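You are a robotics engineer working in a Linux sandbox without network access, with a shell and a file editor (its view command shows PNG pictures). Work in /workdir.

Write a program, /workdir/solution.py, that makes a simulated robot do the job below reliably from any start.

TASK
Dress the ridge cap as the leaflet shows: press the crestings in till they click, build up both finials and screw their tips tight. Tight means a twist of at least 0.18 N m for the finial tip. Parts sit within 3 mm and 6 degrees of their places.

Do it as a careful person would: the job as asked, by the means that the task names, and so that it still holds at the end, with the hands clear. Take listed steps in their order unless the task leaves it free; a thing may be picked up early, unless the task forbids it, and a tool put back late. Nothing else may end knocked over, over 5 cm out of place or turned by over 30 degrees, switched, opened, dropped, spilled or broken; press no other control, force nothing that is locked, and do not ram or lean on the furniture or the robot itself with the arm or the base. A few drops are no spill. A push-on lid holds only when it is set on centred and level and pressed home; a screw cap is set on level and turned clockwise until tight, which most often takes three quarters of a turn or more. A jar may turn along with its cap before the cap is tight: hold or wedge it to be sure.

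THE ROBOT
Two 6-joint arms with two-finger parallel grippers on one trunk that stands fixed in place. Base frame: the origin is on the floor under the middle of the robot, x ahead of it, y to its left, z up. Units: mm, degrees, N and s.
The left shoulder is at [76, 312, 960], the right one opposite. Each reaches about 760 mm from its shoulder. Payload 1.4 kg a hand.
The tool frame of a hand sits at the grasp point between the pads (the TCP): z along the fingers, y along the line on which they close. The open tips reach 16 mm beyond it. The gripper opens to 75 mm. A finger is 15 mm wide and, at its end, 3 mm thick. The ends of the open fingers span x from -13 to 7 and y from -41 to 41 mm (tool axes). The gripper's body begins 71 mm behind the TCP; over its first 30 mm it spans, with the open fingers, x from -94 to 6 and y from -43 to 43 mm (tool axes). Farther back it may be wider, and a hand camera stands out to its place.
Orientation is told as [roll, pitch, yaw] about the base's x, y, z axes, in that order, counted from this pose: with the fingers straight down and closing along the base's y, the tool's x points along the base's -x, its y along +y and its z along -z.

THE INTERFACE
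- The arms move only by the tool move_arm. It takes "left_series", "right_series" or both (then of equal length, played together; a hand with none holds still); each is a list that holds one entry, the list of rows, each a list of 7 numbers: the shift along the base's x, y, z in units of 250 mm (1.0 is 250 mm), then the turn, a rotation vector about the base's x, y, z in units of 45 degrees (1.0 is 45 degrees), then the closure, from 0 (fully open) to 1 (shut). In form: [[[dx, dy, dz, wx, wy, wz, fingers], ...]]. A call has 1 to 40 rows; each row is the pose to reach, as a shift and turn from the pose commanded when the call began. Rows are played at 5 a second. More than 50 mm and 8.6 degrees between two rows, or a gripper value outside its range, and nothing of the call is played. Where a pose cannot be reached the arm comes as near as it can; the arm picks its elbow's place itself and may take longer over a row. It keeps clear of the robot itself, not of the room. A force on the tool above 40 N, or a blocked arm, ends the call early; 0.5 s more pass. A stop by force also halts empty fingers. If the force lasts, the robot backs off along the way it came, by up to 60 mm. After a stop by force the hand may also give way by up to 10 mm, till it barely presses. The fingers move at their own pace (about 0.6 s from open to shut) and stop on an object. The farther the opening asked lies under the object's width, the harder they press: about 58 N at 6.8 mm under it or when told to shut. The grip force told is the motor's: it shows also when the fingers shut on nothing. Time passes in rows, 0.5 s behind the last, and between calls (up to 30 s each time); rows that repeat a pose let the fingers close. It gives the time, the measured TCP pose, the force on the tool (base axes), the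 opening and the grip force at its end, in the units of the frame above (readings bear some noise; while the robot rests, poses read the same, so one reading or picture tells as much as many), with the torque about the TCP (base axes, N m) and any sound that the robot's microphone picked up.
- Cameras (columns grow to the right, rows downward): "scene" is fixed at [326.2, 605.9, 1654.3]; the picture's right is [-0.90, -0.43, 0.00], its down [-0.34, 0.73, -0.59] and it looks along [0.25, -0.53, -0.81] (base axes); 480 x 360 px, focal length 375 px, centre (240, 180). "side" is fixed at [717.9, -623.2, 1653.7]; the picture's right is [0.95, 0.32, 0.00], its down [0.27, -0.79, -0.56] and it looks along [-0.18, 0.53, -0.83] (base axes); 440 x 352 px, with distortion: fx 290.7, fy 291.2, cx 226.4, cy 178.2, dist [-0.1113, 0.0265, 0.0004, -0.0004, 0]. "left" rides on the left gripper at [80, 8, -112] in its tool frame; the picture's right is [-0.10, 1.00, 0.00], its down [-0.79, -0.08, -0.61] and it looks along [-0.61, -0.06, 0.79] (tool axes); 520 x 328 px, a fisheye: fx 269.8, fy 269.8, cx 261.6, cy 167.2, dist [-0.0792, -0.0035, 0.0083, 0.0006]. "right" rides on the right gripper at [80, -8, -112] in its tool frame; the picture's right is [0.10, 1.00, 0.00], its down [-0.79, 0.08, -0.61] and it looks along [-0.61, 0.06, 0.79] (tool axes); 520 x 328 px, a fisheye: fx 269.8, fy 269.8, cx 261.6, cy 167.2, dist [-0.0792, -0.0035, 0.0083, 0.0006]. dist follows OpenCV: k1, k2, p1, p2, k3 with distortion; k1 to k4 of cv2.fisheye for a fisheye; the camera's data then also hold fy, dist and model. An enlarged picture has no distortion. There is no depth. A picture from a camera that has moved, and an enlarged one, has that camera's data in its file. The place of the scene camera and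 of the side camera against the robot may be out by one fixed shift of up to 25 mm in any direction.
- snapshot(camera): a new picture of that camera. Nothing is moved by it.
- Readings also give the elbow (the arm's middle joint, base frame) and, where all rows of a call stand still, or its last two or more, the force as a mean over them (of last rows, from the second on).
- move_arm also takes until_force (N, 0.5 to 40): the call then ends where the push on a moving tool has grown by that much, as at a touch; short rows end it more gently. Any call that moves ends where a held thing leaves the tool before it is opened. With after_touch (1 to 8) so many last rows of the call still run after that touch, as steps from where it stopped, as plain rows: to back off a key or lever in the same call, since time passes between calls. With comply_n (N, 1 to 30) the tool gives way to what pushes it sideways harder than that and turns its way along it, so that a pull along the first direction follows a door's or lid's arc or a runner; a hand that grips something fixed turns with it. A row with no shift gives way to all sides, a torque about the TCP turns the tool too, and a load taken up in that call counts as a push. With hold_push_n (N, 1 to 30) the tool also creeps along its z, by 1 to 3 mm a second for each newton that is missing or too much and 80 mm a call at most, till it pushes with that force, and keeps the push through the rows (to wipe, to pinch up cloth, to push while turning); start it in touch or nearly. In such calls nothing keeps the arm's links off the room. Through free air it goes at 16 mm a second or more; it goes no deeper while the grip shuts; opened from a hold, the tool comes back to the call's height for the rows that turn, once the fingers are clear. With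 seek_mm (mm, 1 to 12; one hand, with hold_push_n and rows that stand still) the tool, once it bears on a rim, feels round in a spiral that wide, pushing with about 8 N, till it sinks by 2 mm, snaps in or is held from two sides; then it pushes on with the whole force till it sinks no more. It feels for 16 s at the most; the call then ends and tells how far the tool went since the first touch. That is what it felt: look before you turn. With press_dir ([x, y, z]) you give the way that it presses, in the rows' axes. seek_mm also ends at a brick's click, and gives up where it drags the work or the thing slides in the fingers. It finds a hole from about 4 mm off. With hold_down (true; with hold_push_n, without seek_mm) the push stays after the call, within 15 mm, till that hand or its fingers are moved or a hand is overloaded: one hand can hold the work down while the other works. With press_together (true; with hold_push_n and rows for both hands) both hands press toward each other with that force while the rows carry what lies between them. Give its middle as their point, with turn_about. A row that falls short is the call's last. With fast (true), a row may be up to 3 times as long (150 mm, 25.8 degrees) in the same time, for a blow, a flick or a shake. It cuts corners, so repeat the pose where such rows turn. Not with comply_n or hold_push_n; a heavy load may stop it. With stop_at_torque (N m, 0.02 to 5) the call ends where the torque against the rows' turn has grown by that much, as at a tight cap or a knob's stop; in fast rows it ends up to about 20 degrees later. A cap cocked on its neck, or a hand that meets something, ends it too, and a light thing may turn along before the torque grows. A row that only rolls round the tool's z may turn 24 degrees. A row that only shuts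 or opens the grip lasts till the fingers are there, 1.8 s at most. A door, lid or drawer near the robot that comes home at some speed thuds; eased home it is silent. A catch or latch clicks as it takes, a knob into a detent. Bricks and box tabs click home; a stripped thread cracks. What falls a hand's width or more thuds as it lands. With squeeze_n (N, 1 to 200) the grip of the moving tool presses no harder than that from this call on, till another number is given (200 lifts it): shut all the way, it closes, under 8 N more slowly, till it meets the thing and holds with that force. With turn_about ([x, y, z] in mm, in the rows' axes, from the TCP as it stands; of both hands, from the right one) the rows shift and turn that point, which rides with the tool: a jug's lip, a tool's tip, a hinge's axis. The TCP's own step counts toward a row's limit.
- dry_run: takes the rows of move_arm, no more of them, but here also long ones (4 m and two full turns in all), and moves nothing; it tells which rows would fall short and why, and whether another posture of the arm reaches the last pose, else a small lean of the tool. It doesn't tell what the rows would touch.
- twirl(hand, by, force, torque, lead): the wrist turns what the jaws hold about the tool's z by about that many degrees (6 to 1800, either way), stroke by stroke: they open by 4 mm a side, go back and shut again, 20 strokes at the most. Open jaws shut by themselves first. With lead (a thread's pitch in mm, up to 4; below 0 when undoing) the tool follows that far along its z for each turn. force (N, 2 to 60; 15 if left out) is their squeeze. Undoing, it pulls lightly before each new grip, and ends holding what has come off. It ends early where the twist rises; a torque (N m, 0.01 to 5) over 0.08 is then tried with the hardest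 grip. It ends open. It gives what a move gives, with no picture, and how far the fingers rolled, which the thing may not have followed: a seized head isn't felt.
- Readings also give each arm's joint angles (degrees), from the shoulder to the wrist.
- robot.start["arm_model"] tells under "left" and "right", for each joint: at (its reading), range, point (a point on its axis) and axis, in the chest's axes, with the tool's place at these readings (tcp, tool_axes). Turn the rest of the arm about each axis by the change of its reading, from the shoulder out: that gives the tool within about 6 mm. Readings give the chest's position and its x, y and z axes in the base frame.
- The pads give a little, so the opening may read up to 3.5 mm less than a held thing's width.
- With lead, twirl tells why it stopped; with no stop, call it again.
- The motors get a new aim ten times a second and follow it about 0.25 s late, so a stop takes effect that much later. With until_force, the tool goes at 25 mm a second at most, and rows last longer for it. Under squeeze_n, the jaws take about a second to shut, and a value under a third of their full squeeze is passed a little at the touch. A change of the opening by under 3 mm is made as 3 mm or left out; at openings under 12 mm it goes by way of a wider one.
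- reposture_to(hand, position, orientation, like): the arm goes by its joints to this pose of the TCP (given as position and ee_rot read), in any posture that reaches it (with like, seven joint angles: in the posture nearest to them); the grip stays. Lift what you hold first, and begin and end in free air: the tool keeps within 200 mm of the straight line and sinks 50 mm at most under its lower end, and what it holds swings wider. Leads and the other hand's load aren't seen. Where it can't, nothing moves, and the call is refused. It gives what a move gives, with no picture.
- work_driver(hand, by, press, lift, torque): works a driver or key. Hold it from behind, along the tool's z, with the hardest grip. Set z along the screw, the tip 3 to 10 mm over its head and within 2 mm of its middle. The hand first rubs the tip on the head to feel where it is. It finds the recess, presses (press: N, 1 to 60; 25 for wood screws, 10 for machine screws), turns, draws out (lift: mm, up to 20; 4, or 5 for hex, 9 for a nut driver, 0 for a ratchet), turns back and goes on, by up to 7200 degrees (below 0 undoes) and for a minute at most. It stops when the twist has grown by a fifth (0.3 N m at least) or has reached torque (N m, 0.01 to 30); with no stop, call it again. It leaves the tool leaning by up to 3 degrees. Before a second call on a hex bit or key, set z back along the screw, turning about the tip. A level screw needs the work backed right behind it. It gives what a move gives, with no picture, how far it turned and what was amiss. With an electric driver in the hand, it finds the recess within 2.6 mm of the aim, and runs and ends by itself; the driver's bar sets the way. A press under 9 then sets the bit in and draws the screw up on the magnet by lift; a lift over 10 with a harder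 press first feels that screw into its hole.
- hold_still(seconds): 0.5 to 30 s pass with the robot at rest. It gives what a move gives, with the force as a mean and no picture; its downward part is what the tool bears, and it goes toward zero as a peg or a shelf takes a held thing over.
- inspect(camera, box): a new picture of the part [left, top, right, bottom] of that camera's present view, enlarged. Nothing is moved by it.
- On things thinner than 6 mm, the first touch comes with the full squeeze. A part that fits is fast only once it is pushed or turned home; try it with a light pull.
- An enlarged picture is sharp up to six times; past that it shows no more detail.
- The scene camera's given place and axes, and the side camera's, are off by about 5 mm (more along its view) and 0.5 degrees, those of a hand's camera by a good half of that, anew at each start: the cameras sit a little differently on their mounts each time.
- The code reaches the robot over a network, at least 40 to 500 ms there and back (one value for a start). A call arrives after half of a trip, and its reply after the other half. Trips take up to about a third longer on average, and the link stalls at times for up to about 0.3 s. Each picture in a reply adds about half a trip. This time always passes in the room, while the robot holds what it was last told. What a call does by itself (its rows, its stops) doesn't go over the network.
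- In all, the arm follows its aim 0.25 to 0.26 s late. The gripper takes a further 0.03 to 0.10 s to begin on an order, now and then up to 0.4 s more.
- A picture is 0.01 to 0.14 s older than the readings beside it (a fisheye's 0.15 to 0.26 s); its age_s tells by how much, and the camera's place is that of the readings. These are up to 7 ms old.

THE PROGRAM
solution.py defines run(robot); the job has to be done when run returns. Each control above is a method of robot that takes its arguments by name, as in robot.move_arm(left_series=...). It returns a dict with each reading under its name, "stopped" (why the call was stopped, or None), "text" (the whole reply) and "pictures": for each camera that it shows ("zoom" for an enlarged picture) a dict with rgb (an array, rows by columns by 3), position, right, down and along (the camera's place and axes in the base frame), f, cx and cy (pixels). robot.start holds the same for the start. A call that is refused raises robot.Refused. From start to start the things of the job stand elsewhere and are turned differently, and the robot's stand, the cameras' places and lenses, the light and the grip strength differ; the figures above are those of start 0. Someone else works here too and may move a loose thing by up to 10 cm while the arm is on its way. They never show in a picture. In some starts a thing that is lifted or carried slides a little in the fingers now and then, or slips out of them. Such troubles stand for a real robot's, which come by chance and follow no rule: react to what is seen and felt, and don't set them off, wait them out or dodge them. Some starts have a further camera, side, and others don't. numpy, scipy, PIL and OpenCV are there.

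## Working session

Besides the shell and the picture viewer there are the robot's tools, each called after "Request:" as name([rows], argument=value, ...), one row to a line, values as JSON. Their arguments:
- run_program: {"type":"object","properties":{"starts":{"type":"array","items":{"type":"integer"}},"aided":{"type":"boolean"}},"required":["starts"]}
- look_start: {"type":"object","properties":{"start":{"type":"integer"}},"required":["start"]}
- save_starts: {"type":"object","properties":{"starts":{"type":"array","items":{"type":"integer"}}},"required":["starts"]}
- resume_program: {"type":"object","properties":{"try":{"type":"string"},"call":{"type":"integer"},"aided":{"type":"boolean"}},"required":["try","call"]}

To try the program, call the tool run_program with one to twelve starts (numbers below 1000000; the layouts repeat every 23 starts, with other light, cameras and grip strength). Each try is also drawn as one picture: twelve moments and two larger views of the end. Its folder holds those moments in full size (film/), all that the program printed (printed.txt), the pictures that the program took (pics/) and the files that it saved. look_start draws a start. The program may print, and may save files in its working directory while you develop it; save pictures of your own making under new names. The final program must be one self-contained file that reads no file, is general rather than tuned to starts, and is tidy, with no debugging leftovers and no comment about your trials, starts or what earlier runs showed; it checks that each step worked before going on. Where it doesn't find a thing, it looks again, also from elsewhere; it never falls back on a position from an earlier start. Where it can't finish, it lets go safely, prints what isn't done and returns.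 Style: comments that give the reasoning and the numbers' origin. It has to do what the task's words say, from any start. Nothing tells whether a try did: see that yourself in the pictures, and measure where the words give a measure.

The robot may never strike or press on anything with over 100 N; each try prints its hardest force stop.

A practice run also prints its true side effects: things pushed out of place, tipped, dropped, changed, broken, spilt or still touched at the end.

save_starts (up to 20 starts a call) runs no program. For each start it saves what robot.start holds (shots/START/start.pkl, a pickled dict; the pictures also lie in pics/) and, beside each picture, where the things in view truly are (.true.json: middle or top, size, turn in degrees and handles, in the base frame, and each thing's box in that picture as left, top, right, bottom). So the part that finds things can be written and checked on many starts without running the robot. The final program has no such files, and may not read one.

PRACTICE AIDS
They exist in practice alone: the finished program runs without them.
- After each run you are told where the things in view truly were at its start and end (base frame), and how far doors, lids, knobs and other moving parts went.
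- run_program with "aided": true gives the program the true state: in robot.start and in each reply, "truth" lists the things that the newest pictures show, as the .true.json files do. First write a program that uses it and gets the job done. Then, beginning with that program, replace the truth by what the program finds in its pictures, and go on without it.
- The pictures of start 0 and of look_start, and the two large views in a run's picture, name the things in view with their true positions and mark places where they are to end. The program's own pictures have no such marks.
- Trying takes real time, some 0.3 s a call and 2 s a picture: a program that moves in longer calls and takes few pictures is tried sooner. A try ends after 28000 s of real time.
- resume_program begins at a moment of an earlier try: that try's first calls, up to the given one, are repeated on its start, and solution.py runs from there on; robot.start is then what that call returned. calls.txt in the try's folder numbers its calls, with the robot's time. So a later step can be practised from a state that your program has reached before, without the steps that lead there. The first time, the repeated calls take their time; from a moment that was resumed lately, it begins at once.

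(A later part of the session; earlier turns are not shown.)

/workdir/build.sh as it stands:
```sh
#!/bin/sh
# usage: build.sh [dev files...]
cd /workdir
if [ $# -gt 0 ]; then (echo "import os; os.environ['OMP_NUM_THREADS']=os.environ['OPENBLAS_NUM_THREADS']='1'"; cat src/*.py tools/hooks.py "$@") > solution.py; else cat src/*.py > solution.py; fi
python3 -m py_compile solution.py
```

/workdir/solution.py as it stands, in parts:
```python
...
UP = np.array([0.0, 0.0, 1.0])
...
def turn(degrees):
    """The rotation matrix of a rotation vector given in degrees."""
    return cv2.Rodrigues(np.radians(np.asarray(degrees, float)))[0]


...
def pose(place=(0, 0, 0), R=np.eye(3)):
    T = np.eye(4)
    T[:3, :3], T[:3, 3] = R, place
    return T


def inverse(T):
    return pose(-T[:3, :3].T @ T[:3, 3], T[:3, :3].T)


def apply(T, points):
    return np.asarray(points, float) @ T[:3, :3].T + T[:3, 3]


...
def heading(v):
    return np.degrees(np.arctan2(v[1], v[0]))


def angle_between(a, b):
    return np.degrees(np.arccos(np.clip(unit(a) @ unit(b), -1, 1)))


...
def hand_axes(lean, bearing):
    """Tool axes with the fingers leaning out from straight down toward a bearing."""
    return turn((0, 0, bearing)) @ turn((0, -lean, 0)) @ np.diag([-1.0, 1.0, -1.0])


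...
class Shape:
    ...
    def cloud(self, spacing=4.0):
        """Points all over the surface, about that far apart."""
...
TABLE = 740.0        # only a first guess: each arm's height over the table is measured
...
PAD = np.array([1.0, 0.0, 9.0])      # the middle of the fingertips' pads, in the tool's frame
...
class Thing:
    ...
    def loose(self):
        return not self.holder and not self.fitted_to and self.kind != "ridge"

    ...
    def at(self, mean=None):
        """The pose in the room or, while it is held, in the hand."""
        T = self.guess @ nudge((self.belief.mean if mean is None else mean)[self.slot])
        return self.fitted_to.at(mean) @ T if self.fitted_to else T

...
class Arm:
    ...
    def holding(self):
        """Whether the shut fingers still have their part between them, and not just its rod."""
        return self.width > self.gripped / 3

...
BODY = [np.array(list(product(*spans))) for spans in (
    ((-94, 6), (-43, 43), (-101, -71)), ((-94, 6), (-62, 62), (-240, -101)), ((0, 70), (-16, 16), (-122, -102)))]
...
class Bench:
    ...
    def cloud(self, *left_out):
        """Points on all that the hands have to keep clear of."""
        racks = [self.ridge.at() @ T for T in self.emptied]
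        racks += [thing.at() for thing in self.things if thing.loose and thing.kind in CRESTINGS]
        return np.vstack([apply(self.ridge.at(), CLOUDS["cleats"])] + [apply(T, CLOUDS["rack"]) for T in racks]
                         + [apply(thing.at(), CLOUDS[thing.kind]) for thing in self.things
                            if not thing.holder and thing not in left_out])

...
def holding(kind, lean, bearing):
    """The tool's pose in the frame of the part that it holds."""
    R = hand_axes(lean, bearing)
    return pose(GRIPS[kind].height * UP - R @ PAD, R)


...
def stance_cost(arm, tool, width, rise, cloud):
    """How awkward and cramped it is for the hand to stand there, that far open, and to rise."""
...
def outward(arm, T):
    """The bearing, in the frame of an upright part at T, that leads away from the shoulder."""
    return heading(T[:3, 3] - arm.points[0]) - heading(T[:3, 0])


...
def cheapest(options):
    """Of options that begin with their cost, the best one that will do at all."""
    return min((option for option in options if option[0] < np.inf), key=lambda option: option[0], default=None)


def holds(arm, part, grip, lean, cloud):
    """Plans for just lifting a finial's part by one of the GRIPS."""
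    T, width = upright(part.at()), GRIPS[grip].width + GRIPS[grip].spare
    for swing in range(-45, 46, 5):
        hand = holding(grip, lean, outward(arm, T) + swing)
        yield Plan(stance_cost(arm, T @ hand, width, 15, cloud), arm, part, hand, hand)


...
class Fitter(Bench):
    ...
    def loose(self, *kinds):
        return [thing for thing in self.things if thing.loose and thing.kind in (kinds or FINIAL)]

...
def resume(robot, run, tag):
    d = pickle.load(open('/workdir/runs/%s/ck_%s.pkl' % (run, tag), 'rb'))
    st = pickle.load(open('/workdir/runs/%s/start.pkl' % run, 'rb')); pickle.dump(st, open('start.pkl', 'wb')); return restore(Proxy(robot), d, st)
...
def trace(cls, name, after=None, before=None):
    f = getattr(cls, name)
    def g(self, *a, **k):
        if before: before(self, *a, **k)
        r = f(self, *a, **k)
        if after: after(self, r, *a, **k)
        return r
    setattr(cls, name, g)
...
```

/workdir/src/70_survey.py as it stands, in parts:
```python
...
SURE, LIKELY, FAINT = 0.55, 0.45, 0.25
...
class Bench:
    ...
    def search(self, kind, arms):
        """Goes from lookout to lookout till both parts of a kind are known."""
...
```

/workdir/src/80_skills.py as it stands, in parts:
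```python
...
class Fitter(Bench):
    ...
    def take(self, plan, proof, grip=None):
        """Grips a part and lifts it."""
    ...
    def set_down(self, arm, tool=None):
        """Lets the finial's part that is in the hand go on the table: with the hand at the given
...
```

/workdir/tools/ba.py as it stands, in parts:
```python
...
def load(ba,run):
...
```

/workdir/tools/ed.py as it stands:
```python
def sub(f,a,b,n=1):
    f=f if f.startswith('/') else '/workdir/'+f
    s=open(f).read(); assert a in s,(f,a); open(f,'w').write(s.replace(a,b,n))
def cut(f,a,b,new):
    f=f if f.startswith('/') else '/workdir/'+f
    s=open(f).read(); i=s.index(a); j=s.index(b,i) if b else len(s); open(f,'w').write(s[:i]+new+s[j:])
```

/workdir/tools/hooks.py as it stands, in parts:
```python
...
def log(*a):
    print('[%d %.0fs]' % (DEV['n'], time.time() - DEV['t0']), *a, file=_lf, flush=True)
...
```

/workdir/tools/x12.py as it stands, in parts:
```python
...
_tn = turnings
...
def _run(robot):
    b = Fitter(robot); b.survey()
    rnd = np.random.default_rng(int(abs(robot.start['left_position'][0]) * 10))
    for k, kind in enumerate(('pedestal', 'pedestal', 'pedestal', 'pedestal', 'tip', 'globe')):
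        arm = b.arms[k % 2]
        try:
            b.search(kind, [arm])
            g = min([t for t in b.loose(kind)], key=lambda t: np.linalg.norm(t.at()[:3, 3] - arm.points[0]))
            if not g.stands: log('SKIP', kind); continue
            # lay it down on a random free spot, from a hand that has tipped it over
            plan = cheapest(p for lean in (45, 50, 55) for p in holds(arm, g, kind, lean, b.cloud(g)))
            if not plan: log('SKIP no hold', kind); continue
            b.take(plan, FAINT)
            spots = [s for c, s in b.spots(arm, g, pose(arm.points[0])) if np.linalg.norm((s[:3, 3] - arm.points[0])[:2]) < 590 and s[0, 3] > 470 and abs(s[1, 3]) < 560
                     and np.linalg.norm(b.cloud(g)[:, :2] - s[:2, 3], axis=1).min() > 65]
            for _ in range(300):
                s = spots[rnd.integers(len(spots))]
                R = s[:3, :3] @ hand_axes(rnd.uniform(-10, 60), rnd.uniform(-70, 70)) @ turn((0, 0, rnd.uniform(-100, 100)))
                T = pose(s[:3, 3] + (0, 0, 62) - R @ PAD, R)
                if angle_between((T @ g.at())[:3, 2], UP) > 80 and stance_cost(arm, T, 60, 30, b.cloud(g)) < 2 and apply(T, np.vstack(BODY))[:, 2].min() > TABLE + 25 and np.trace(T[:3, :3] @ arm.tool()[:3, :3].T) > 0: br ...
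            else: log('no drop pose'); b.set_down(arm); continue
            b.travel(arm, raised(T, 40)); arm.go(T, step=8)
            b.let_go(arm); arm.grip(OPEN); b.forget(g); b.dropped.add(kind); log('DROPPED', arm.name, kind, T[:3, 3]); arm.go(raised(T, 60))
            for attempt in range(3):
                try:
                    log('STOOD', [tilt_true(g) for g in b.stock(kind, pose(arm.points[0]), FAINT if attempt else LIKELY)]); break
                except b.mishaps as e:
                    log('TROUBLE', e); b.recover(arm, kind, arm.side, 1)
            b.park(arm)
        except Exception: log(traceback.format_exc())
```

Request:
run_program(starts=[138,139,140,141,143,146,147,149], aided=true)

```text
start 138: the program ran to its end; ended at 219 s after 212 calls; force stops 0; side effects: none; picture: runs/058_start138/film.png
truly, at the start (base frame, mm): end hood middle [773.0, 346.0, 767.0], turned 68.0 degrees; weather washer middle [454.0, 254.0, 744.0], turned 76.0 degrees; finial pedestal middle [571.0, 234.0, 758.0], turned 84.0 degrees; finial globe middle [560.0, 321.0, 762.0], turned 56.0 degrees; finial collar middle [453.0, 318.0, 746.0], turned 77.0 degrees; end hood middle [676.0, -370.0, 767.0], turned -94.0 degrees; weather washer middle [650.0, -468.0, 744.0], turned -98.0 degrees; finial pedestal middle [459.0, -441.0, 758.0], turned -117.0 degrees; finial globe middle [574.0, -339.0, 762.0], turned -76.0 degrees; finial collar middle [494.0, -323.0, 746.0], turned -77.0 degrees; lily cresting middle [527.0, 68.0, 793.0], turned -97.0 degrees; clover cresting middle [518.0, -4.0, 783.0], turned -97.0 degrees; ring cresting middle [536.0, 139.0, 774.0], turned -97.0 degrees; finial tip middle [538.0, 441.0, 779.0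], turned -117.0 degrees; lily cresting middle [514.0, -238.0, 793.0], turned -99.0 degrees; clover cresting middle [537.0, -96.0, 783.0], turned -99.0 degrees
truly, at the end (base frame, mm): end hood middle [773.0, 346.0, 767.0], turned 68.0 degrees; weather washer middle [454.0, 254.0, 744.0], turned 76.0 degrees; finial pedestal middle [606.0, 488.0, 758.0], turned 112.0 degrees; finial globe middle [560.0, 321.0, 762.0], turned 56.0 degrees; finial collar middle [453.0, 318.0, 746.0], turned 77.0 degrees; end hood middle [676.0, -370.0, 767.0], turned -94.0 degrees; weather washer middle [650.0, -468.0, 744.0], turned -98.0 degrees; finial pedestal middle [457.0, -81.0, 758.0], turned -68.0 degrees; finial globe middle [605.0, -564.0, 762.0], turned -96.0 degrees; finial collar middle [494.0, -323.0, 746.0], turned -77.0 degrees; lily cresting middle [527.0, 68.0, 793.0], turned -97.0 degrees; clover cresting middle [518.0, -4.0, 783.0], turned -97.0 degrees; ring cresting middle [536.0, 139.0, 774.0], turned -97.0 degrees; finial tip middle [538.0, 441.0, 779.0], turned -117.0 degrees; lily cresting middle [514.0, -238.0, 793.0], turned -99.0 degrees; clover cresting middle [537.0, -96.0, 783.0], turned -99.0 degrees

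start 139: the program ran to its end; ended at 397 s after 321 calls; force stops 0; side effects: none; picture: runs/058_start139/film.png
truly, at the start (base frame, mm): end hood middle [737.0, 316.0, 767.0], turned 76.0 degrees; weather washer middle [450.0, 264.0, 744.0], turned 91.0 degrees; finial pedestal middle [573.0, 277.0, 758.0], turned 98.0 degrees; finial globe middle [581.0, 378.0, 762.0], turned 124.0 degrees; finial collar middle [500.0, 339.0, 746.0], turned 74.0 degrees; end hood middle [685.0, -429.0, 767.0], turned -64.0 degrees; weather washer middle [550.0, -427.0, 744.0], turned -87.0 degrees; finial pedestal middle [478.0, -451.0, 758.0], turned -119.0 degrees; finial globe middle [558.0, -327.0, 762.0], turned -85.0 degrees; finial collar middle [436.0, -308.0, 746.0], turned -92.0 degrees; lily cresting middle [548.0, 81.0, 793.0], turned -99.0 degrees; clover cresting middle [536.0, 10.0, 783.0], turned -99.0 degrees; ring cresting middle [559.0, 152.0, 774.0], turned -99.0 degrees; finial tip middle [612.0, 449.0, 779.0], turned -66.0 degrees; lily cresting middle [558.0, -231.0, 793.0], turned -70.0 degrees; clover cresting middle [509.0, -96.0, 783.0], turned -70.0 degrees
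truly, at the end (base frame, mm): end hood middle [737.0, 316.0, 767.0], turned 76.0 degrees; weather washer middle [450.0, 264.0, 744.0], turned 91.0 degrees; finial pedestal middle [460.0, 32.0, 758.0], turned 68.0 degrees; finial globe middle [581.0, 378.0, 762.0], turned 124.0 degrees; finial collar middle [500.0, 339.0, 746.0], turned 74.0 degrees; end hood middle [685.0, -429.0, 767.0], turned -64.0 degrees; weather washer middle [550.0, -427.0, 744.0], turned -87.0 degrees; finial pedestal middle [612.0, -546.0, 758.0], turned -123.0 degrees; finial globe middle [605.0, -271.0, 764.0], turned 25.0 degrees; finial collar middle [436.0, -308.0, 746.0], turned -92.0 degrees; lily cresting middle [548.0, 81.0, 793.0], turned -99.0 degrees; clover cresting middle [536.0, 10.0, 783.0], turned -99.0 degrees; ring cresting middle [559.0, 152.0, 774.0], turned -99.0 degrees; finial tip middle [469.0, 197.0, 779.0], turned -81.0 degrees; lily cresting middle [558.0, -231.0, 793.0], turned -70.0 degrees; clover cresting middle [509.0, -96.0, 783.0], turned -70.0 degrees

start 140: the program ran to its end; ended at 326 s after 263 calls; force stops 0; side effects: none; picture: runs/058_start140/film.png
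truly, at the start (base frame, mm): end hood middle [765.0, 297.0, 767.0], turned 54.0 degrees; weather washer middle [451.0, 246.0, 744.0], turned 113.0 degrees; finial pedestal middle [561.0, 126.0, 758.0], turned 119.0 degrees; finial globe middle [551.0, 353.0, 762.0], turned 84.0 degrees; finial collar middle [547.0, 289.0, 746.0], turned 82.0 degrees; end hood middle [749.0, -373.0, 767.0], turned -84.0 degrees; weather washer middle [611.0, -492.0, 744.0], turned -118.0 degrees; finial pedestal middle [504.0, -464.0, 758.0], turned -99.0 degrees; finial globe middle [552.0, -339.0, 762.0], turned -103.0 degrees; finial collar middle [459.0, -333.0, 746.0], turned -73.0 degrees; lily cresting middle [477.0, 85.0, 793.0], turned -87.0 degrees; clover cresting middle [480.0, 13.0, 783.0], turned -87.0 degrees; ring cresting middle [473.0, 157.0, 774.0], turned -87.0 degrees; finial tip middle [486.0, 364.0, 779.0], turned -66.0 degrees; lily cresting middle [494.0, -249.0, 793.0], turned -101.0 degrees; clover cresting middle [522.0, -108.0, 783.0], turned -101.0 degrees
truly, at the end (base frame, mm): end hood middle [765.0, 297.0, 767.0], turned 54.0 degrees; weather washer middle [451.0, 246.0, 744.0], turned 113.0 degrees; finial pedestal middle [565.0, 446.0, 758.0], turned 158.0 degrees; finial globe middle [551.0, 353.0, 762.0], turned 84.0 degrees; finial collar middle [547.0, 289.0, 746.0], turned 82.0 degrees; end hood middle [749.0, -373.0, 767.0], turned -84.0 degrees; weather washer middle [611.0, -492.0, 744.0], turned -118.0 degrees; finial pedestal middle [671.0, -454.0, 758.0], turned -92.0 degrees; finial globe middle [587.0, -591.0, 762.0], turned -133.0 degrees; finial collar middle [459.0, -333.0, 746.0], turned -73.0 degrees; lily cresting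 middle [477.0, 85.0, 793.0], turned -87.0 degrees; clover cresting middle [480.0, 13.0, 783.0], turned -87.0 degrees; ring cresting middle [473.0, 157.0, 774.0], turned -87.0 degrees; finial tip middle [434.0, -79.0, 779.0], turned -118.0 degrees; lily cresting middle [494.0, -249.0, 793.0], turned -101.0 degrees; clover cresting middle [522.0, -108.0, 783.0], turned -101.0 degrees

start 141: the program ran to its end; ended at 427 s after 277 calls; force stops 0; side effects: none; picture: runs/058_start141/film.png
truly, at the start (base frame, mm): end hood middle [737.0, 342.0, 767.0], turned 80.0 degrees; weather washer middle [461.0, 220.0, 744.0], turned 59.0 degrees; finial pedestal middle [554.0, 237.0, 758.0], turned 75.0 degrees; finial globe middle [553.0, 310.0, 762.0], turned 92.0 degrees; finial collar middle [476.0, 289.0, 746.0], turned 75.0 degrees; end hood middle [741.0, -367.0, 767.0], turned -87.0 degrees; weather washer middle [545.0, -469.0, 744.0], turned -85.0 degrees; finial pedestal middle [462.0, -432.0, 758.0], turned -73.0 degrees; finial globe middle [562.0, -301.0, 762.0], turned -99.0 degrees; finial collar middle [549.0, -373.0, 746.0], turned -101.0 degrees; lily cresting middle [495.0, 66.0, 793.0], turned -108.0 degrees; clover cresting middle [472.0, -2.0, 783.0], turned -108.0 degrees; ring cresting middle [517.0, 134.0, 774.0], turned -108.0 degrees; finial tip middle [565.0, 456.0, 779.0], turned -96.0 degrees; lily cresting middle [479.0, -242.0, 793.0], turned -96.0 degrees; clover cresting middle [493.0, -99.0, 783.0], turned -96.0 degrees
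truly, at the end (base frame, mm): end hood middle [737.0, 342.0, 767.0], turned 80.0 degrees; weather washer middle [461.0, 220.0, 744.0], turned 59.0 degrees; finial pedestal middle [698.0, 248.0, 758.0], turned 72.0 degrees; finial globe middle [553.0, 310.0, 762.0], turned 92.0 degrees; finial collar middle [476.0, 289.0, 746.0], turned 75.0 degrees; end hood middle [741.0, -367.0, 767.0], turned -87.0 degrees; weather washer middle [545.0, -469.0, 744.0], turned -85.0 degrees; finial pedestal middle [642.0, -561.0, 758.0], turned -80.0 degrees; finial globe middle [540.0, -625.0, 762.0], turned -158.0 degrees; finial collar middle [549.0, -373.0, 746.0], turned -101.0 degrees; lily cresting middle [495.0, 66.0, 793.0], turned -108.0 degrees; clover cresting middle [472.0, -2.0, 783.0], turned -108.0 degrees; ring cresting middle [517.0, 134.0, 774.0], turned -108.0 degrees; finial tip middle [512.0, 380.0, 779.0], turned -103.0 degrees; lily cresting middle [479.0, -242.0, 793.0], turned -96.0 degrees; clover cresting middle [493.0, -99.0, 783.0], turned -96.0 degrees

start 143: the program ran to its end; ended at 335 s after 277 calls; force stops 0; side effects: none; picture: runs/058_start143/film.png
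truly, at the start (base frame, mm): end hood middle [683.0, 263.0, 767.0], turned 93.0 degrees; weather washer middle [479.0, 234.0, 744.0], turned 87.0 degrees; finial pedestal middle [559.0, 288.0, 758.0], turned 71.0 degrees; finial globe middle [584.0, 368.0, 762.0], turned 89.0 degrees; finial collar middle [449.0, 294.0, 746.0], turned 90.0 degrees; end hood middle [695.0, -418.0, 767.0], turned -95.0 degrees; weather washer middle [453.0, -474.0, 744.0], turned -98.0 degrees; finial pedestal middle [503.0, -408.0, 758.0], turned -110.0 degrees; finial globe middle [553.0, -320.0, 762.0], turned -89.0 degrees; finial collar middle [445.0, -329.0, 746.0], turned -96.0 degrees; lily cresting middle [515.0, 79.0, 793.0], turned -109.0 degrees; clover cresting middle [492.0, 10.0, 783.0], turned -109.0 degrees; ring cresting middle [539.0, 147.0, 774.0], turned -109.0 degrees; finial tip middle [437.0, 400.0, 779.0], turned -92.0 degrees; lily cresting middle [457.0, -245.0, 793.0], turned -92.0 degrees; clover cresting middle [461.0, -101.0, 783.0], turned -92.0 degrees
truly, at the end (base frame, mm): end hood middle [683.0, 263.0, 767.0], turned 93.0 degrees; weather washer middle [479.0, 234.0, 744.0], turned 87.0 degrees; finial pedestal middle [729.0, 354.0, 758.0], turned 92.0 degrees; finial globe middle [584.0, 368.0, 762.0], turned 89.0 degrees; finial collar middle [449.0, 294.0, 746.0], turned 90.0 degrees; end hood middle [695.0, -418.0, 767.0], turned -95.0 degrees; weather washer middle [453.0, -474.0, 744.0], turned -98.0 degrees; finial pedestal middle [649.0, -515.0, 758.0], turned -117.0 degrees; finial globe middle [577.0, -601.0, 762.0], turned -132.0 degrees; finial collar middle [445.0, -329.0, 746.0], turned -96.0 degrees; lily cresting middle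 [515.0, 79.0, 793.0], turned -109.0 degrees; clover cresting middle [492.0, 10.0, 783.0], turned -109.0 degrees; ring cresting middle [539.0, 147.0, 774.0], turned -109.0 degrees; finial tip middle [448.0, 128.0, 779.0], turned -135.0 degrees; lily cresting middle [457.0, -245.0, 793.0], turned -92.0 degrees; clover cresting middle [461.0, -101.0, 783.0], turned -92.0 degrees

start 146: the program ran to its end; ended at 191 s after 180 calls; force stops 0; side effects: none; picture: runs/058_start146/film.png
truly, at the start (base frame, mm): end hood middle [779.0, 318.0, 767.0], turned 105.0 degrees; weather washer middle [572.0, 230.0, 744.0], turned 119.0 degrees; finial pedestal middle [663.0, 269.0, 758.0], turned 98.0 degrees; finial globe middle [568.0, 382.0, 762.0], turned 112.0 degrees; finial collar middle [473.0, 279.0, 746.0], turned 108.0 degrees; end hood middle [753.0, -444.0, 767.0], turned -86.0 degrees; weather washer middle [561.0, -408.0, 744.0], turned -124.0 degrees; finial pedestal middle [471.0, -407.0, 758.0], turned -86.0 degrees; finial globe middle [539.0, -312.0, 762.0], turned -112.0 degrees; finial collar middle [460.0, -335.0, 746.0], turned -70.0 degrees; lily cresting middle [516.0, 82.0, 793.0], turned -113.0 degrees; clover cresting middle [488.0, 15.0, 783.0], turned -113.0 degrees; ring cresting middle [544.0, 148.0, 774.0], turned -113.0 degrees; finial tip middle [544.0, 303.0, 779.0], turned -125.0 degrees; lily cresting middle [463.0, -192.0, 793.0], turned -123.0 degrees; clover cresting middle [540.0, -70.0, 783.0], turned -123.0 degrees
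truly, at the end (base frame, mm): end hood middle [779.0, 318.0, 767.0], turned 105.0 degrees; weather washer middle [572.0, 230.0, 744.0], turned 119.0 degrees; finial pedestal middle [632.0, 459.0, 758.0], turned 106.0 degrees; finial globe middle [568.0, 382.0, 762.0], turned 112.0 degrees; finial collar middle [473.0, 279.0, 746.0], turned 108.0 degrees; end hood middle [753.0, -444.0, 767.0], turned -86.0 degrees; weather washer middle [561.0, -408.0, 744.0], turned -124.0 degrees; finial pedestal middle [447.0, -77.0, 758.0], turned -40.0 degrees; finial globe middle [539.0, -312.0, 762.0], turned -112.0 degrees; finial collar middle [460.0, -335.0, 746.0], turned -70.0 degrees; lily cresting middle [516.0, 82.0, 793.0], turned -113.0 degrees; clover cresting middle [488.0, 15.0, 783.0], turned -113.0 degrees; ring cresting middle [544.0, 148.0, 774.0], turned -113.0 degrees; finial tip middle [544.0, 303.0, 779.0], turned -125.0 degrees; lily cresting middle [463.0, -192.0, 793.0], turned -123.0 degrees; clover cresting middle [540.0, -70.0, 783.0], turned -123.0 degrees

start 147: the program ran to its end; ended at 393 s after 275 calls; force stops 0; side effects: none; picture: runs/058_start147/film.png
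truly, at the start (base frame, mm): end hood middle [718.0, 359.0, 767.0], turned 87.0 degrees; weather washer middle [468.0, 210.0, 744.0], turned 58.0 degrees; finial pedestal middle [551.0, 127.0, 758.0], turned 101.0 degrees; finial globe middle [570.0, 368.0, 762.0], turned 111.0 degrees; finial collar middle [527.0, 241.0, 746.0], turned 83.0 degrees; end hood middle [799.0, -425.0, 767.0], turned -110.0 degrees; weather washer middle [618.0, -515.0, 744.0], turned -121.0 degrees; finial pedestal middle [459.0, -445.0, 758.0], turned -93.0 degrees; finial globe middle [558.0, -332.0, 762.0], turned -123.0 degrees; finial collar middle [585.0, -400.0, 746.0], turned -86.0 degrees; lily cresting middle [474.0, 64.0, 793.0], turned -94.0 degrees; clover cresting middle [470.0, -8.0, 783.0], turned -94.0 degrees; ring cresting middle [479.0, 136.0, 774.0], turned -94.0 degrees; finial tip middle [458.0, 376.0, 779.0], turned -88.0 degrees; lily cresting middle [471.0, -228.0, 793.0], turned -115.0 degrees; clover cresting middle [533.0, -98.0, 783.0], turned -115.0 degrees
truly, at the end (base frame, mm): end hood middle [718.0, 359.0, 767.0], turned 87.0 degrees; weather washer middle [468.0, 210.0, 744.0], turned 58.0 degrees; finial pedestal middle [692.0, 241.0, 758.0], turned 114.0 degrees; finial globe middle [570.0, 368.0, 762.0], turned 111.0 degrees; finial collar middle [527.0, 241.0, 746.0], turned 83.0 degrees; end hood middle [799.0, -425.0, 767.0], turned -110.0 degrees; weather washer middle [618.0, -515.0, 744.0], turned -121.0 degrees; finial pedestal middle [577.0, -601.0, 758.0], turned -101.0 degrees; finial globe middle [500.0, -613.0, 762.0], turned -153.0 degrees; finial collar middle [585.0, -400.0, 746.0], turned -86.0 degrees; lily cresting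 middle [474.0, 64.0, 793.0], turned -94.0 degrees; clover cresting middle [470.0, -8.0, 783.0], turned -94.0 degrees; ring cresting middle [479.0, 136.0, 774.0], turned -94.0 degrees; finial tip middle [674.0, 456.0, 779.0], turned -84.0 degrees; lily cresting middle [471.0, -228.0, 793.0], turned -115.0 degrees; clover cresting middle [533.0, -98.0, 783.0], turned -115.0 degrees

start 149: the program ran to its end; ended at 263 s after 232 calls; force stops 0; side effects: none; picture: runs/058_start149/film.png
truly, at the start (base frame, mm): end hood middle [764.0, 357.0, 767.0], turned 88.0 degrees; weather washer middle [494.0, 244.0, 744.0], turned 117.0 degrees; finial pedestal middle [629.0, 275.0, 758.0], turned 68.0 degrees; finial globe middle [630.0, 381.0, 762.0], turned 77.0 degrees; finial collar middle [529.0, 359.0, 746.0], turned 112.0 degrees; end hood middle [696.0, -440.0, 767.0], turned -104.0 degrees; weather washer middle [588.0, -407.0, 744.0], turned -129.0 degrees; finial pedestal middle [491.0, -464.0, 758.0], turned -105.0 degrees; finial globe middle [660.0, -345.0, 762.0], turned -91.0 degrees; finial collar middle [543.0, -327.0, 746.0], turned -123.0 degrees; lily cresting middle [480.0, 78.0, 793.0], turned -98.0 degrees; clover cresting middle [470.0, 7.0, 783.0], turned -98.0 degrees; ring cresting middle [490.0, 149.0, 774.0], turned -98.0 degrees; finial tip middle [536.0, 302.0, 779.0], turned -69.0 degrees; lily cresting middle [514.0, -231.0, 793.0], turned -70.0 degrees; clover cresting middle [464.0, -95.0, 783.0], turned -70.0 degrees
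truly, at the end (base frame, mm): end hood middle [764.0, 357.0, 767.0], turned 88.0 degrees; weather washer middle [494.0, 244.0, 744.0], turned 117.0 degrees; finial pedestal middle [549.0, -38.0, 758.0], turned 42.0 degrees; finial globe middle [630.0, 381.0, 762.0], turned 77.0 degrees; finial collar middle [529.0, 359.0, 746.0], turned 112.0 degrees; end hood middle [696.0, -440.0, 767.0], turned -104.0 degrees; weather washer middle [588.0, -407.0, 744.0], turned -129.0 degrees; finial pedestal middle [635.0, -557.0, 758.0], turned -109.0 degrees; finial globe middle [691.0, -348.0, 762.0], turned -90.0 degrees; finial collar middle [543.0, -327.0, 746.0], turned -123.0 degrees; lily cresting middle [480.0, 78.0, 793.0], turned -98.0 degrees; clover cresting middle [470.0, 7.0, 783.0], turned -98.0 degrees; ring cresting middle [490.0, 149.0, 774.0], turned -98.0 degrees; finial tip middle [536.0, 302.0, 779.0], turned -69.0 degrees; lily cresting middle [514.0, -231.0, 793.0], turned -70.0 degrees; clover cresting middle [464.0, -95.0, 783.0], turned -70.0 degrees
```

```bash
cd /workdir; for d in runs/058*; do echo $d $(grep -c "no drop pose" $d/log.txt) $(grep -c SKIP $d/log.txt) $(grep -c DROPPED $d/log.txt); done; W=140 ./E 058 "TROUBLE|Error|DROPPED|STOOD|STANDUP|TURNING" 14 | head -50
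```

```text
runs/058_start138 3 0 0
runs/058_start139 6 0 0
runs/058_start140 6 0 0
runs/058_start141 6 0 0
runs/058_start143 6 0 0
runs/058_start146 2 0 0
runs/058_start147 6 0 0
runs/058_start149 4 0 0
== runs/058_start138
== runs/058_start139
== runs/058_start140
== runs/058_start141
== runs/058_start143
== runs/058_start146
== runs/058_start147
== runs/058_start149
```

```bash
cd /workdir; PYTHONPATH=tools python3 - <<'EOF'
from ed import *
sub('tools/x12.py', "plan = cheapest(p for lean in (45, 50, 55) for p in holds(arm, g, kind, lean, b.cloud(g)))", "plan = cheapest(p for lean in ((55, 60) if kind == 'pedestal' else (45, 50)) for p in holds(arm, g, kind, lean, b.cloud(g)))")
sub('tools/x12.py', "range(300)", "range(6000)")
sub('tools/x12.py', "hand_axes(rnd.uniform(-10, 60), rnd.uniform(-70, 70)) @ turn((0, 0, rnd.uniform(-100, 100)))", "hand_axes(rnd.uniform(0, 60), rnd.uniform(-100, 100)) @ turn((0, 0, rnd.uniform(-180, 180)))")
sub('tools/x12.py', "UP) > 80 and", "UP) > (85 if kind == 'pedestal' else 60) and")
sub('tools/x12.py', "T) > 0: break", "T) > -0.3: break")
sub('tools/x12.py', "(0, 0, 62)", "(0, 0, 45)")
sub('tools/x12.py', "TABLE + 25", "TABLE + 15")
EOF
./build.sh tools/x12.py; cat > /tmp/t13.py <<'EOF'
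import sys, pickle, os; sys.path.insert(0,'/workdir'); os.chdir('/tmp')
from solution import *
class R: pass
r=R(); r.start=pickle.load(open('/workdir/runs/057_start124/start.pkl','rb')); r.Refused=Exception
b=resume(r,'057_start124','survey'); rnd=np.random.default_rng(0)
for arm in b.arms:
    g=min(b.loose('pedestal'), key=lambda t: np.linalg.norm(t.at()[:3, 3] - arm.points[0]))
    H=holding('pedestal',55,0); T0=g.at()@holding('pedestal',55,outward(arm,g.at()))
    spots = [s for c, s in b.spots(arm, g, pose(arm.points[0])) if np.linalg.norm((s[:3, 3] - arm.points[0])[:2]) < 590 and s[0, 3] > 470 and abs(s[1, 3]) < 560 and np.linalg.norm(b.cloud(g)[:, :2] - s[:2, 3], axis=1).min() > 65]
    n=0
    for i in range(3000):
        s = spots[rnd.integers(len(spots))]
        Rm = s[:3, :3] @ hand_axes(rnd.uniform(0, 60), rnd.uniform(-100, 100)) @ turn((0, 0, rnd.uniform(-180, 180)))
        T = pose(s[:3, 3] + (0, 0, 45) - Rm @ PAD, Rm)
        if angle_between((T @ inverse(H))[:3, 2], UP) > 85 and np.trace(T[:3, :3] @ T0[:3, :3].T) > -.3 and apply(T, np.vstack(BODY))[:, 2].min() > TABLE + 15 and stance_cost(arm, T, 60, 30, b.cloud(g)) < 2:
            n+=1; sys.stdout.write('%s %.0f; '%(T[:2,3].round(), heading((T@inverse(H))[:3,2])))
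    sys.stdout.write('\n%d of spots %d\n'%(n,len(spots)))
EOF
python3 /tmp/t13.py | cut -c1-700
```

```text
[475. 454.] 135; [478. 460.] 92; [515. 518.] 121; [502. 549.] -90; [522. 509.] -76; [533. 479.] 101; [492. 508.] 99; [496. 497.] -73; [522. 510.] -87; [512. 458.] -65; [540. 469.] -91; [502. 549.] -60; [505. 470.] 95; [549. 523.] -96; [544. 533.] 101; [513. 458.] -52; [502. 548.] -67; [512. 459.] -80; [469. 543.] 121; [565. 479.] -96; [479. 535.] -66; [571. 536.] -103; [604. 451.] 115; 
23 of spots 12
[ 519. -509.] 75; [ 481. -448.] 87; [ 489. -506.] -126; [ 503. -466.] -120; [ 490. -421.] -119; [ 495. -558.] -122; [ 521. -508.] 59; [ 507. -470.] -104; [ 470. -379.] -96; [ 506. -467.] -125; [ 536. -480.] -118; [ 470. -544.] -124; [ 539. -468.] 73; [ 478. -535.] 56; [ 500. -548.] 66; [ 491. -422.] -117; [ 490. -507.] -126; [ 490. -422.] -98; [ 474. -534.] 88; [ 468. -539.] -150; [ 472. -379.] -91; [ 485. -448.] 56; [ 477. -458.] -108; [ 469. -378.] -119; [ 488. -413.] 109; [ 467. -377.] -131; [ 506. -468.] -133; [ 508. -470.] -93; [ 473. -533.] 79; [ 503. -549.] 72; [ 500. -549.] 91; [ 506. -459.] 101; [ 478. -533.] 37; [ 479. -460.] -93; [ 515. -519.] -137; [ 523. -510.] 85; [ 488. -501.]
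78 of spots 9
```

```bash
cd /workdir; PYTHONPATH=tools python3 - <<'EOF'
from ed import *
sub('tools/x12.py', "            for attempt in range(3):\n", """            b.search(kind, [arm])
            fallen = [t for t in b.loose(kind) if not t.stands]
            if k in (2, 3) and fallen:      # shift it, lying, to a random spot and heading
                p = fallen[0]; ax = p.at()[:3, 2]
                opts = [o for o in _tn(arm, p, 'foot', ax, [(0, spots[rnd.integers(len(spots))])], b.cloud()) if o[1].cost < 1]
                opts = [o for o in opts[::7] if -0.45 < (o[2][:3, :3] @ (p.at() @ o[1].take)[:3, :3].T @ ax)[2] < 0 and abs(o[1].take[2, 1]) < 0.3 and (o[2][:3, :3] @ (p.at() @ o[1].take)[:3, :3].T @ ax)[0] > 0.5]
                if opts:
                    o = opts[rnd.integers(len(opts))]; b.take(o[1], FAINT, 'foot'); b.set_down(arm, o[2]); log('DROPPED again')
            for attempt in range(3):
""")
EOF
./build.sh tools/x12.py
```

```text
(no output)
```

Request:
run_program(starts=[139,140,141,143,147,149], aided=true)

```text
start 139: the program ran to its end; ended at 913 s after 573 calls; force stops 0; side effects: none; picture: runs/059_start139/film.png
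truly, at the start (base frame, mm): end hood middle [737.0, 316.0, 767.0], turned 76.0 degrees; weather washer middle [450.0, 264.0, 744.0], turned 91.0 degrees; finial pedestal middle [573.0, 277.0, 758.0], turned 98.0 degrees; finial globe middle [581.0, 378.0, 762.0], turned 124.0 degrees; finial collar middle [500.0, 339.0, 746.0], turned 74.0 degrees; end hood middle [685.0, -429.0, 767.0], turned -64.0 degrees; weather washer middle [550.0, -427.0, 744.0], turned -87.0 degrees; finial pedestal middle [478.0, -451.0, 758.0], turned -119.0 degrees; finial globe middle [558.0, -327.0, 762.0], turned -85.0 degrees; finial collar middle [436.0, -308.0, 746.0], turned -92.0 degrees; lily cresting middle [548.0, 81.0, 793.0], turned -99.0 degrees; clover cresting middle [536.0, 10.0, 783.0], turned -99.0 degrees; ring cresting middle [559.0, 152.0, 774.0], turned -99.0 degrees; finial tip middle [612.0, 449.0, 779.0], turned -66.0 degrees; lily cresting middle [558.0, -231.0, 793.0], turned -70.0 degrees; clover cresting middle [509.0, -96.0, 783.0], turned -70.0 degrees
truly, at the end (base frame, mm): end hood middle [737.0, 316.0, 767.0], turned 76.0 degrees; weather washer middle [450.0, 264.0, 744.0], turned 91.0 degrees; finial pedestal middle [457.0, 21.0, 758.0], turned 52.0 degrees; finial globe middle [581.0, 378.0, 762.0], turned 124.0 degrees; finial collar middle [500.0, 339.0, 746.0], turned 74.0 degrees; end hood middle [685.0, -429.0, 767.0], turned -64.0 degrees; weather washer middle [549.0, -427.0, 744.0], turned -87.0 degrees; finial pedestal middle [506.0, -532.0, 758.0], turned -67.0 degrees; finial globe middle [463.0, -526.0, 763.0], turned 147.0 degrees; finial collar middle [436.0, -308.0, 746.0], turned -92.0 degrees; lily cresting middle [548.0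, 81.0, 793.0], turned -99.0 degrees; clover cresting middle [536.0, 10.0, 783.0], turned -99.0 degrees; ring cresting middle [559.0, 152.0, 774.0], turned -99.0 degrees; finial tip middle [468.0, 165.0, 779.0], turned -40.0 degrees; lily cresting middle [558.0, -231.0, 793.0], turned -70.0 degrees; clover cresting middle [509.0, -96.0, 783.0], turned -70.0 degrees

start 140: the program ran to its end; ended at 918 s after 617 calls; force stops 0; side effects: none; picture: runs/059_start140/film.png
truly, at the start (base frame, mm): end hood middle [765.0, 297.0, 767.0], turned 54.0 degrees; weather washer middle [451.0, 246.0, 744.0], turned 113.0 degrees; finial pedestal middle [561.0, 126.0, 758.0], turned 119.0 degrees; finial globe middle [551.0, 353.0, 762.0], turned 84.0 degrees; finial collar middle [547.0, 289.0, 746.0], turned 82.0 degrees; end hood middle [749.0, -373.0, 767.0], turned -84.0 degrees; weather washer middle [611.0, -492.0, 744.0], turned -118.0 degrees; finial pedestal middle [504.0, -464.0, 758.0], turned -99.0 degrees; finial globe middle [552.0, -339.0, 762.0], turned -103.0 degrees; finial collar middle [459.0, -333.0, 746.0], turned -73.0 degrees; lily cresting middle [477.0, 85.0, 793.0], turned -87.0 degrees; clover cresting middle [480.0, 13.0, 783.0], turned -87.0 degrees; ring cresting middle [473.0, 157.0, 774.0], turned -87.0 degrees; finial tip middle [486.0, 364.0, 779.0], turned -66.0 degrees; lily cresting middle [494.0, -249.0, 793.0], turned -101.0 degrees; clover cresting middle [522.0, -108.0, 783.0], turned -101.0 degrees
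truly, at the end (base frame, mm): end hood middle [765.0, 297.0, 767.0], turned 54.0 degrees; weather washer middle [451.0, 246.0, 744.0], turned 113.0 degrees; finial pedestal middle [467.0, 502.0, 758.0], turned 92.0 degrees; finial globe middle [559.0, 349.0, 762.0], turned 89.0 degrees; finial collar middle [547.0, 289.0, 746.0], turned 82.0 degrees; end hood middle [749.0, -373.0, 767.0], turned -84.0 degrees; weather washer middle [611.0, -492.0, 744.0], turned -118.0 degrees; finial pedestal middle [467.0, -622.0, 758.0], turned -159.0 degrees; finial globe middle [570.0, -280.0, 762.0], turned -102.0 degrees; finial collar middle [459.0, -333.0, 746.0], turned -73.0 degrees; lily cresting middle [477.0, 85.0, 793.0], turned -87.0 degrees; clover cresting middle [480.0, 13.0, 783.0], turned -87.0 degrees; ring cresting middle [473.0, 157.0, 774.0], turned -87.0 degrees; finial tip middle [506.0, 435.0, 779.0], turned -141.0 degrees; lily cresting middle [494.0, -249.0, 793.0], turned -101.0 degrees; clover cresting middle [522.0, -108.0, 783.0], turned -101.0 degrees

start 141: the program ran to its end; ended at 1837 s after 1031 calls; force stops 0; side effects: ridge foot0 on the floor; ridge tip0 on the floor; ridge ball1 is still touched; picture: runs/059_start141/film.png
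truly, at the start (base frame, mm): end hood middle [737.0, 342.0, 767.0], turned 80.0 degrees; weather washer middle [461.0, 220.0, 744.0], turned 59.0 degrees; finial pedestal middle [554.0, 237.0, 758.0], turned 75.0 degrees; finial globe middle [553.0, 310.0, 762.0], turned 92.0 degrees; finial collar middle [476.0, 289.0, 746.0], turned 75.0 degrees; end hood middle [741.0, -367.0, 767.0], turned -87.0 degrees; weather washer middle [545.0, -469.0, 744.0], turned -85.0 degrees; finial pedestal middle [462.0, -432.0, 758.0], turned -73.0 degrees; finial globe middle [562.0, -301.0, 762.0], turned -99.0 degrees; finial collar middle [549.0, -373.0, 746.0], turned -101.0 degrees; lily cresting middle [495.0, 66.0, 793.0], turned -108.0 degrees; clover cresting middle [472.0, -2.0, 783.0], turned -108.0 degrees; ring cresting middle [517.0, 134.0, 774.0], turned -108.0 degrees; finial tip middle [565.0, 456.0, 779.0], turned -96.0 degrees; lily cresting middle [479.0, -242.0, 793.0], turned -96.0 degrees; clover cresting middle [493.0, -99.0, 783.0], turned -96.0 degrees
truly, at the end (base frame, mm): end hood middle [737.0, 342.0, 767.0], turned 80.0 degrees; weather washer middle [461.0, 220.0, 744.0], turned 59.0 degrees; finial pedestal middle [337.0, 183.0, 18.0], turned -80.0 degrees; finial globe middle [553.0, 310.0, 762.0], turned 92.0 degrees; finial collar middle [476.0, 289.0, 746.0], turned 75.0 degrees; end hood middle [741.0, -367.0, 767.0], turned -87.0 degrees; weather washer middle [546.0, -468.0, 744.0], turned -86.0 degrees; finial globe middle [559.0, -301.0, 801.0], turned -98.0 degrees; finial collar middle [549.0, -373.0, 746.0], turned -101.0 degrees; lily cresting middle [495.0, 66.0, 793.0], turned -108.0 degrees; clover cresting middle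 [472.0, -2.0, 783.0], turned -108.0 degrees; ring cresting middle [517.0, 134.0, 774.0], turned -108.0 degrees; finial tip middle [242.0, 452.0, 39.0], turned -23.0 degrees; lily cresting middle [479.0, -242.0, 793.0], turned -96.0 degrees; clover cresting middle [493.0, -99.0, 783.0], turned -96.0 degrees; ring cresting middle [486.0, -171.0, 774.0], turned -96.0 degrees

start 143: the program ran to its end; ended at 1505 s after 1013 calls; force stops 0; side effects: none; picture: runs/059_start143/film.png
truly, at the start (base frame, mm): end hood middle [683.0, 263.0, 767.0], turned 93.0 degrees; weather washer middle [479.0, 234.0, 744.0], turned 87.0 degrees; finial pedestal middle [559.0, 288.0, 758.0], turned 71.0 degrees; finial globe middle [584.0, 368.0, 762.0], turned 89.0 degrees; finial collar middle [449.0, 294.0, 746.0], turned 90.0 degrees; end hood middle [695.0, -418.0, 767.0], turned -95.0 degrees; weather washer middle [453.0, -474.0, 744.0], turned -98.0 degrees; finial pedestal middle [503.0, -408.0, 758.0], turned -110.0 degrees; finial globe middle [553.0, -320.0, 762.0], turned -89.0 degrees; finial collar middle [445.0, -329.0, 746.0], turned -96.0 degrees; lily cresting middle [515.0, 79.0, 793.0], turned -109.0 degrees; clover cresting middle [492.0, 10.0, 783.0], turned -109.0 degrees; ring cresting middle [539.0, 147.0, 774.0], turned -109.0 degrees; finial tip middle [437.0, 400.0, 779.0], turned -92.0 degrees; lily cresting middle [457.0, -245.0, 793.0], turned -92.0 degrees; clover cresting middle [461.0, -101.0, 783.0], turned -92.0 degrees
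truly, at the end (base frame, mm):

start 147: the program ran to its end; ended at 1519 s after 936 calls; force stops 0; side effects: none; picture: runs/059_start147/film.png
truly, at the start (base frame, mm): end hood middle [718.0, 359.0, 767.0], turned 87.0 degrees; weather washer middle [468.0, 210.0, 744.0], turned 58.0 degrees; finial pedestal middle [551.0, 127.0, 758.0], turned 101.0 degrees; finial globe middle [570.0, 368.0, 762.0], turned 111.0 degrees; finial collar middle [527.0, 241.0, 746.0], turned 83.0 degrees; end hood middle [799.0, -425.0, 767.0], turned -110.0 degrees; weather washer middle [618.0, -515.0, 744.0], turned -121.0 degrees; finial pedestal middle [459.0, -445.0, 758.0], turned -93.0 degrees; finial globe middle [558.0, -332.0, 762.0], turned -123.0 degrees; finial collar middle [585.0, -400.0, 746.0], turned -86.0 degrees; lily cresting middle [474.0, 64.0, 793.0], turned -94.0 degrees; clover cresting middle [470.0, -8.0, 783.0], turned -94.0 degrees; ring cresting middle [479.0, 136.0, 774.0], turned -94.0 degrees; finial tip middle [458.0, 376.0, 779.0], turned -88.0 degrees; lily cresting middle [471.0, -228.0, 793.0], turned -115.0 degrees; clover cresting middle [533.0, -98.0, 783.0], turned -115.0 degrees
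truly, at the end (base frame, mm): end hood middle [718.0, 359.0, 767.0], turned 87.0 degrees; weather washer middle [468.0, 210.0, 744.0], turned 58.0 degrees; finial pedestal middle [494.0, 490.0, 758.0], turned 2.0 degrees; finial globe middle [570.0, 368.0, 762.0], turned 111.0 degrees; finial collar middle [527.0, 241.0, 746.0], turned 83.0 degrees; end hood middle [799.0, -425.0, 767.0], turned -110.0 degrees; weather washer middle [618.0, -515.0, 744.0], turned -121.0 degrees; finial pedestal middle [562.0, -579.0, 758.0], turned -58.0 degrees; finial globe middle [561.0, -212.0, 762.0], turned -146.0 degrees; finial collar middle [585.0, -400.0, 746.0], turned -86.0 degrees; lily cresting middle [474.0, 64.0, 793.0], turned -94.0 degrees; clover cresting middle [470.0, -8.0, 783.0], turned -94.0 degrees; ring cresting middle [479.0, 136.0, 774.0], turned -94.0 degrees; finial tip middle [520.0, 409.0, 750.0], turned 68.0 degrees; lily cresting middle [471.0, -228.0, 793.0], turned -115.0 degrees; clover cresting middle [533.0, -98.0, 783.0], turned -115.0 degrees

start 149: the program ran to its end; ended at 1277 s after 981 calls; force stops 0; side effects: ridge foot0 on the floor; ridge tip0 on the floor; picture: runs/059_start149/film.png
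truly, at the start (base frame, mm): end hood middle [764.0, 357.0, 767.0], turned 88.0 degrees; weather washer middle [494.0, 244.0, 744.0], turned 117.0 degrees; finial pedestal middle [629.0, 275.0, 758.0], turned 68.0 degrees; finial globe middle [630.0, 381.0, 762.0], turned 77.0 degrees; finial collar middle [529.0, 359.0, 746.0], turned 112.0 degrees; end hood middle [696.0, -440.0, 767.0], turned -104.0 degrees; weather washer middle [588.0, -407.0, 744.0], turned -129.0 degrees; finial pedestal middle [491.0, -464.0, 758.0], turned -105.0 degrees; finial globe middle [660.0, -345.0, 762.0], turned -91.0 degrees; finial collar middle [543.0, -327.0, 746.0], turned -123.0 degrees; lily cresting middle [480.0, 78.0, 793.0], turned -98.0 degrees; clover cresting middle [470.0, 7.0, 783.0], turned -98.0 degrees; ring cresting middle [490.0, 149.0, 774.0], turned -98.0 degrees; finial tip middle [536.0, 302.0, 779.0], turned -69.0 degrees; lily cresting middle [514.0, -231.0, 793.0], turned -70.0 degrees; clover cresting middle [464.0, -95.0, 783.0], turned -70.0 degrees
truly, at the end (base frame, mm): end hood middle [764.0, 357.0, 767.0], turned 88.0 degrees; weather washer middle [494.0, 244.0, 744.0], turned 117.0 degrees; finial pedestal middle [-298.0, 526.0, 18.0], turned -17.0 degrees; finial globe middle [630.0, 381.0, 762.0], turned 77.0 degrees; finial collar middle [529.0, 359.0, 746.0], turned 112.0 degrees; end hood middle [696.0, -440.0, 767.0], turned -104.0 degrees; weather washer middle [583.0, -381.0, 744.0], turned -122.0 degrees; finial pedestal middle [600.0, -433.0, 758.0], turned 106.0 degrees; finial globe middle [465.0, -567.0, 762.0], turned 76.0 degrees; finial collar middle [543.0, -327.0, 746.0], turned -123.0 degrees; lily cresting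 middle [480.0, 78.0, 793.0], turned -98.0 degrees; clover cresting middle [470.0, 7.0, 783.0], turned -98.0 degrees; ring cresting middle [490.0, 149.0, 774.0], turned -98.0 degrees; finial tip middle [511.0, 761.0, 10.0], turned -176.0 degrees; lily cresting middle [514.0, -231.0, 793.0], turned -70.0 degrees; clover cresting middle [464.0, -95.0, 783.0], turned -70.0 degrees
```

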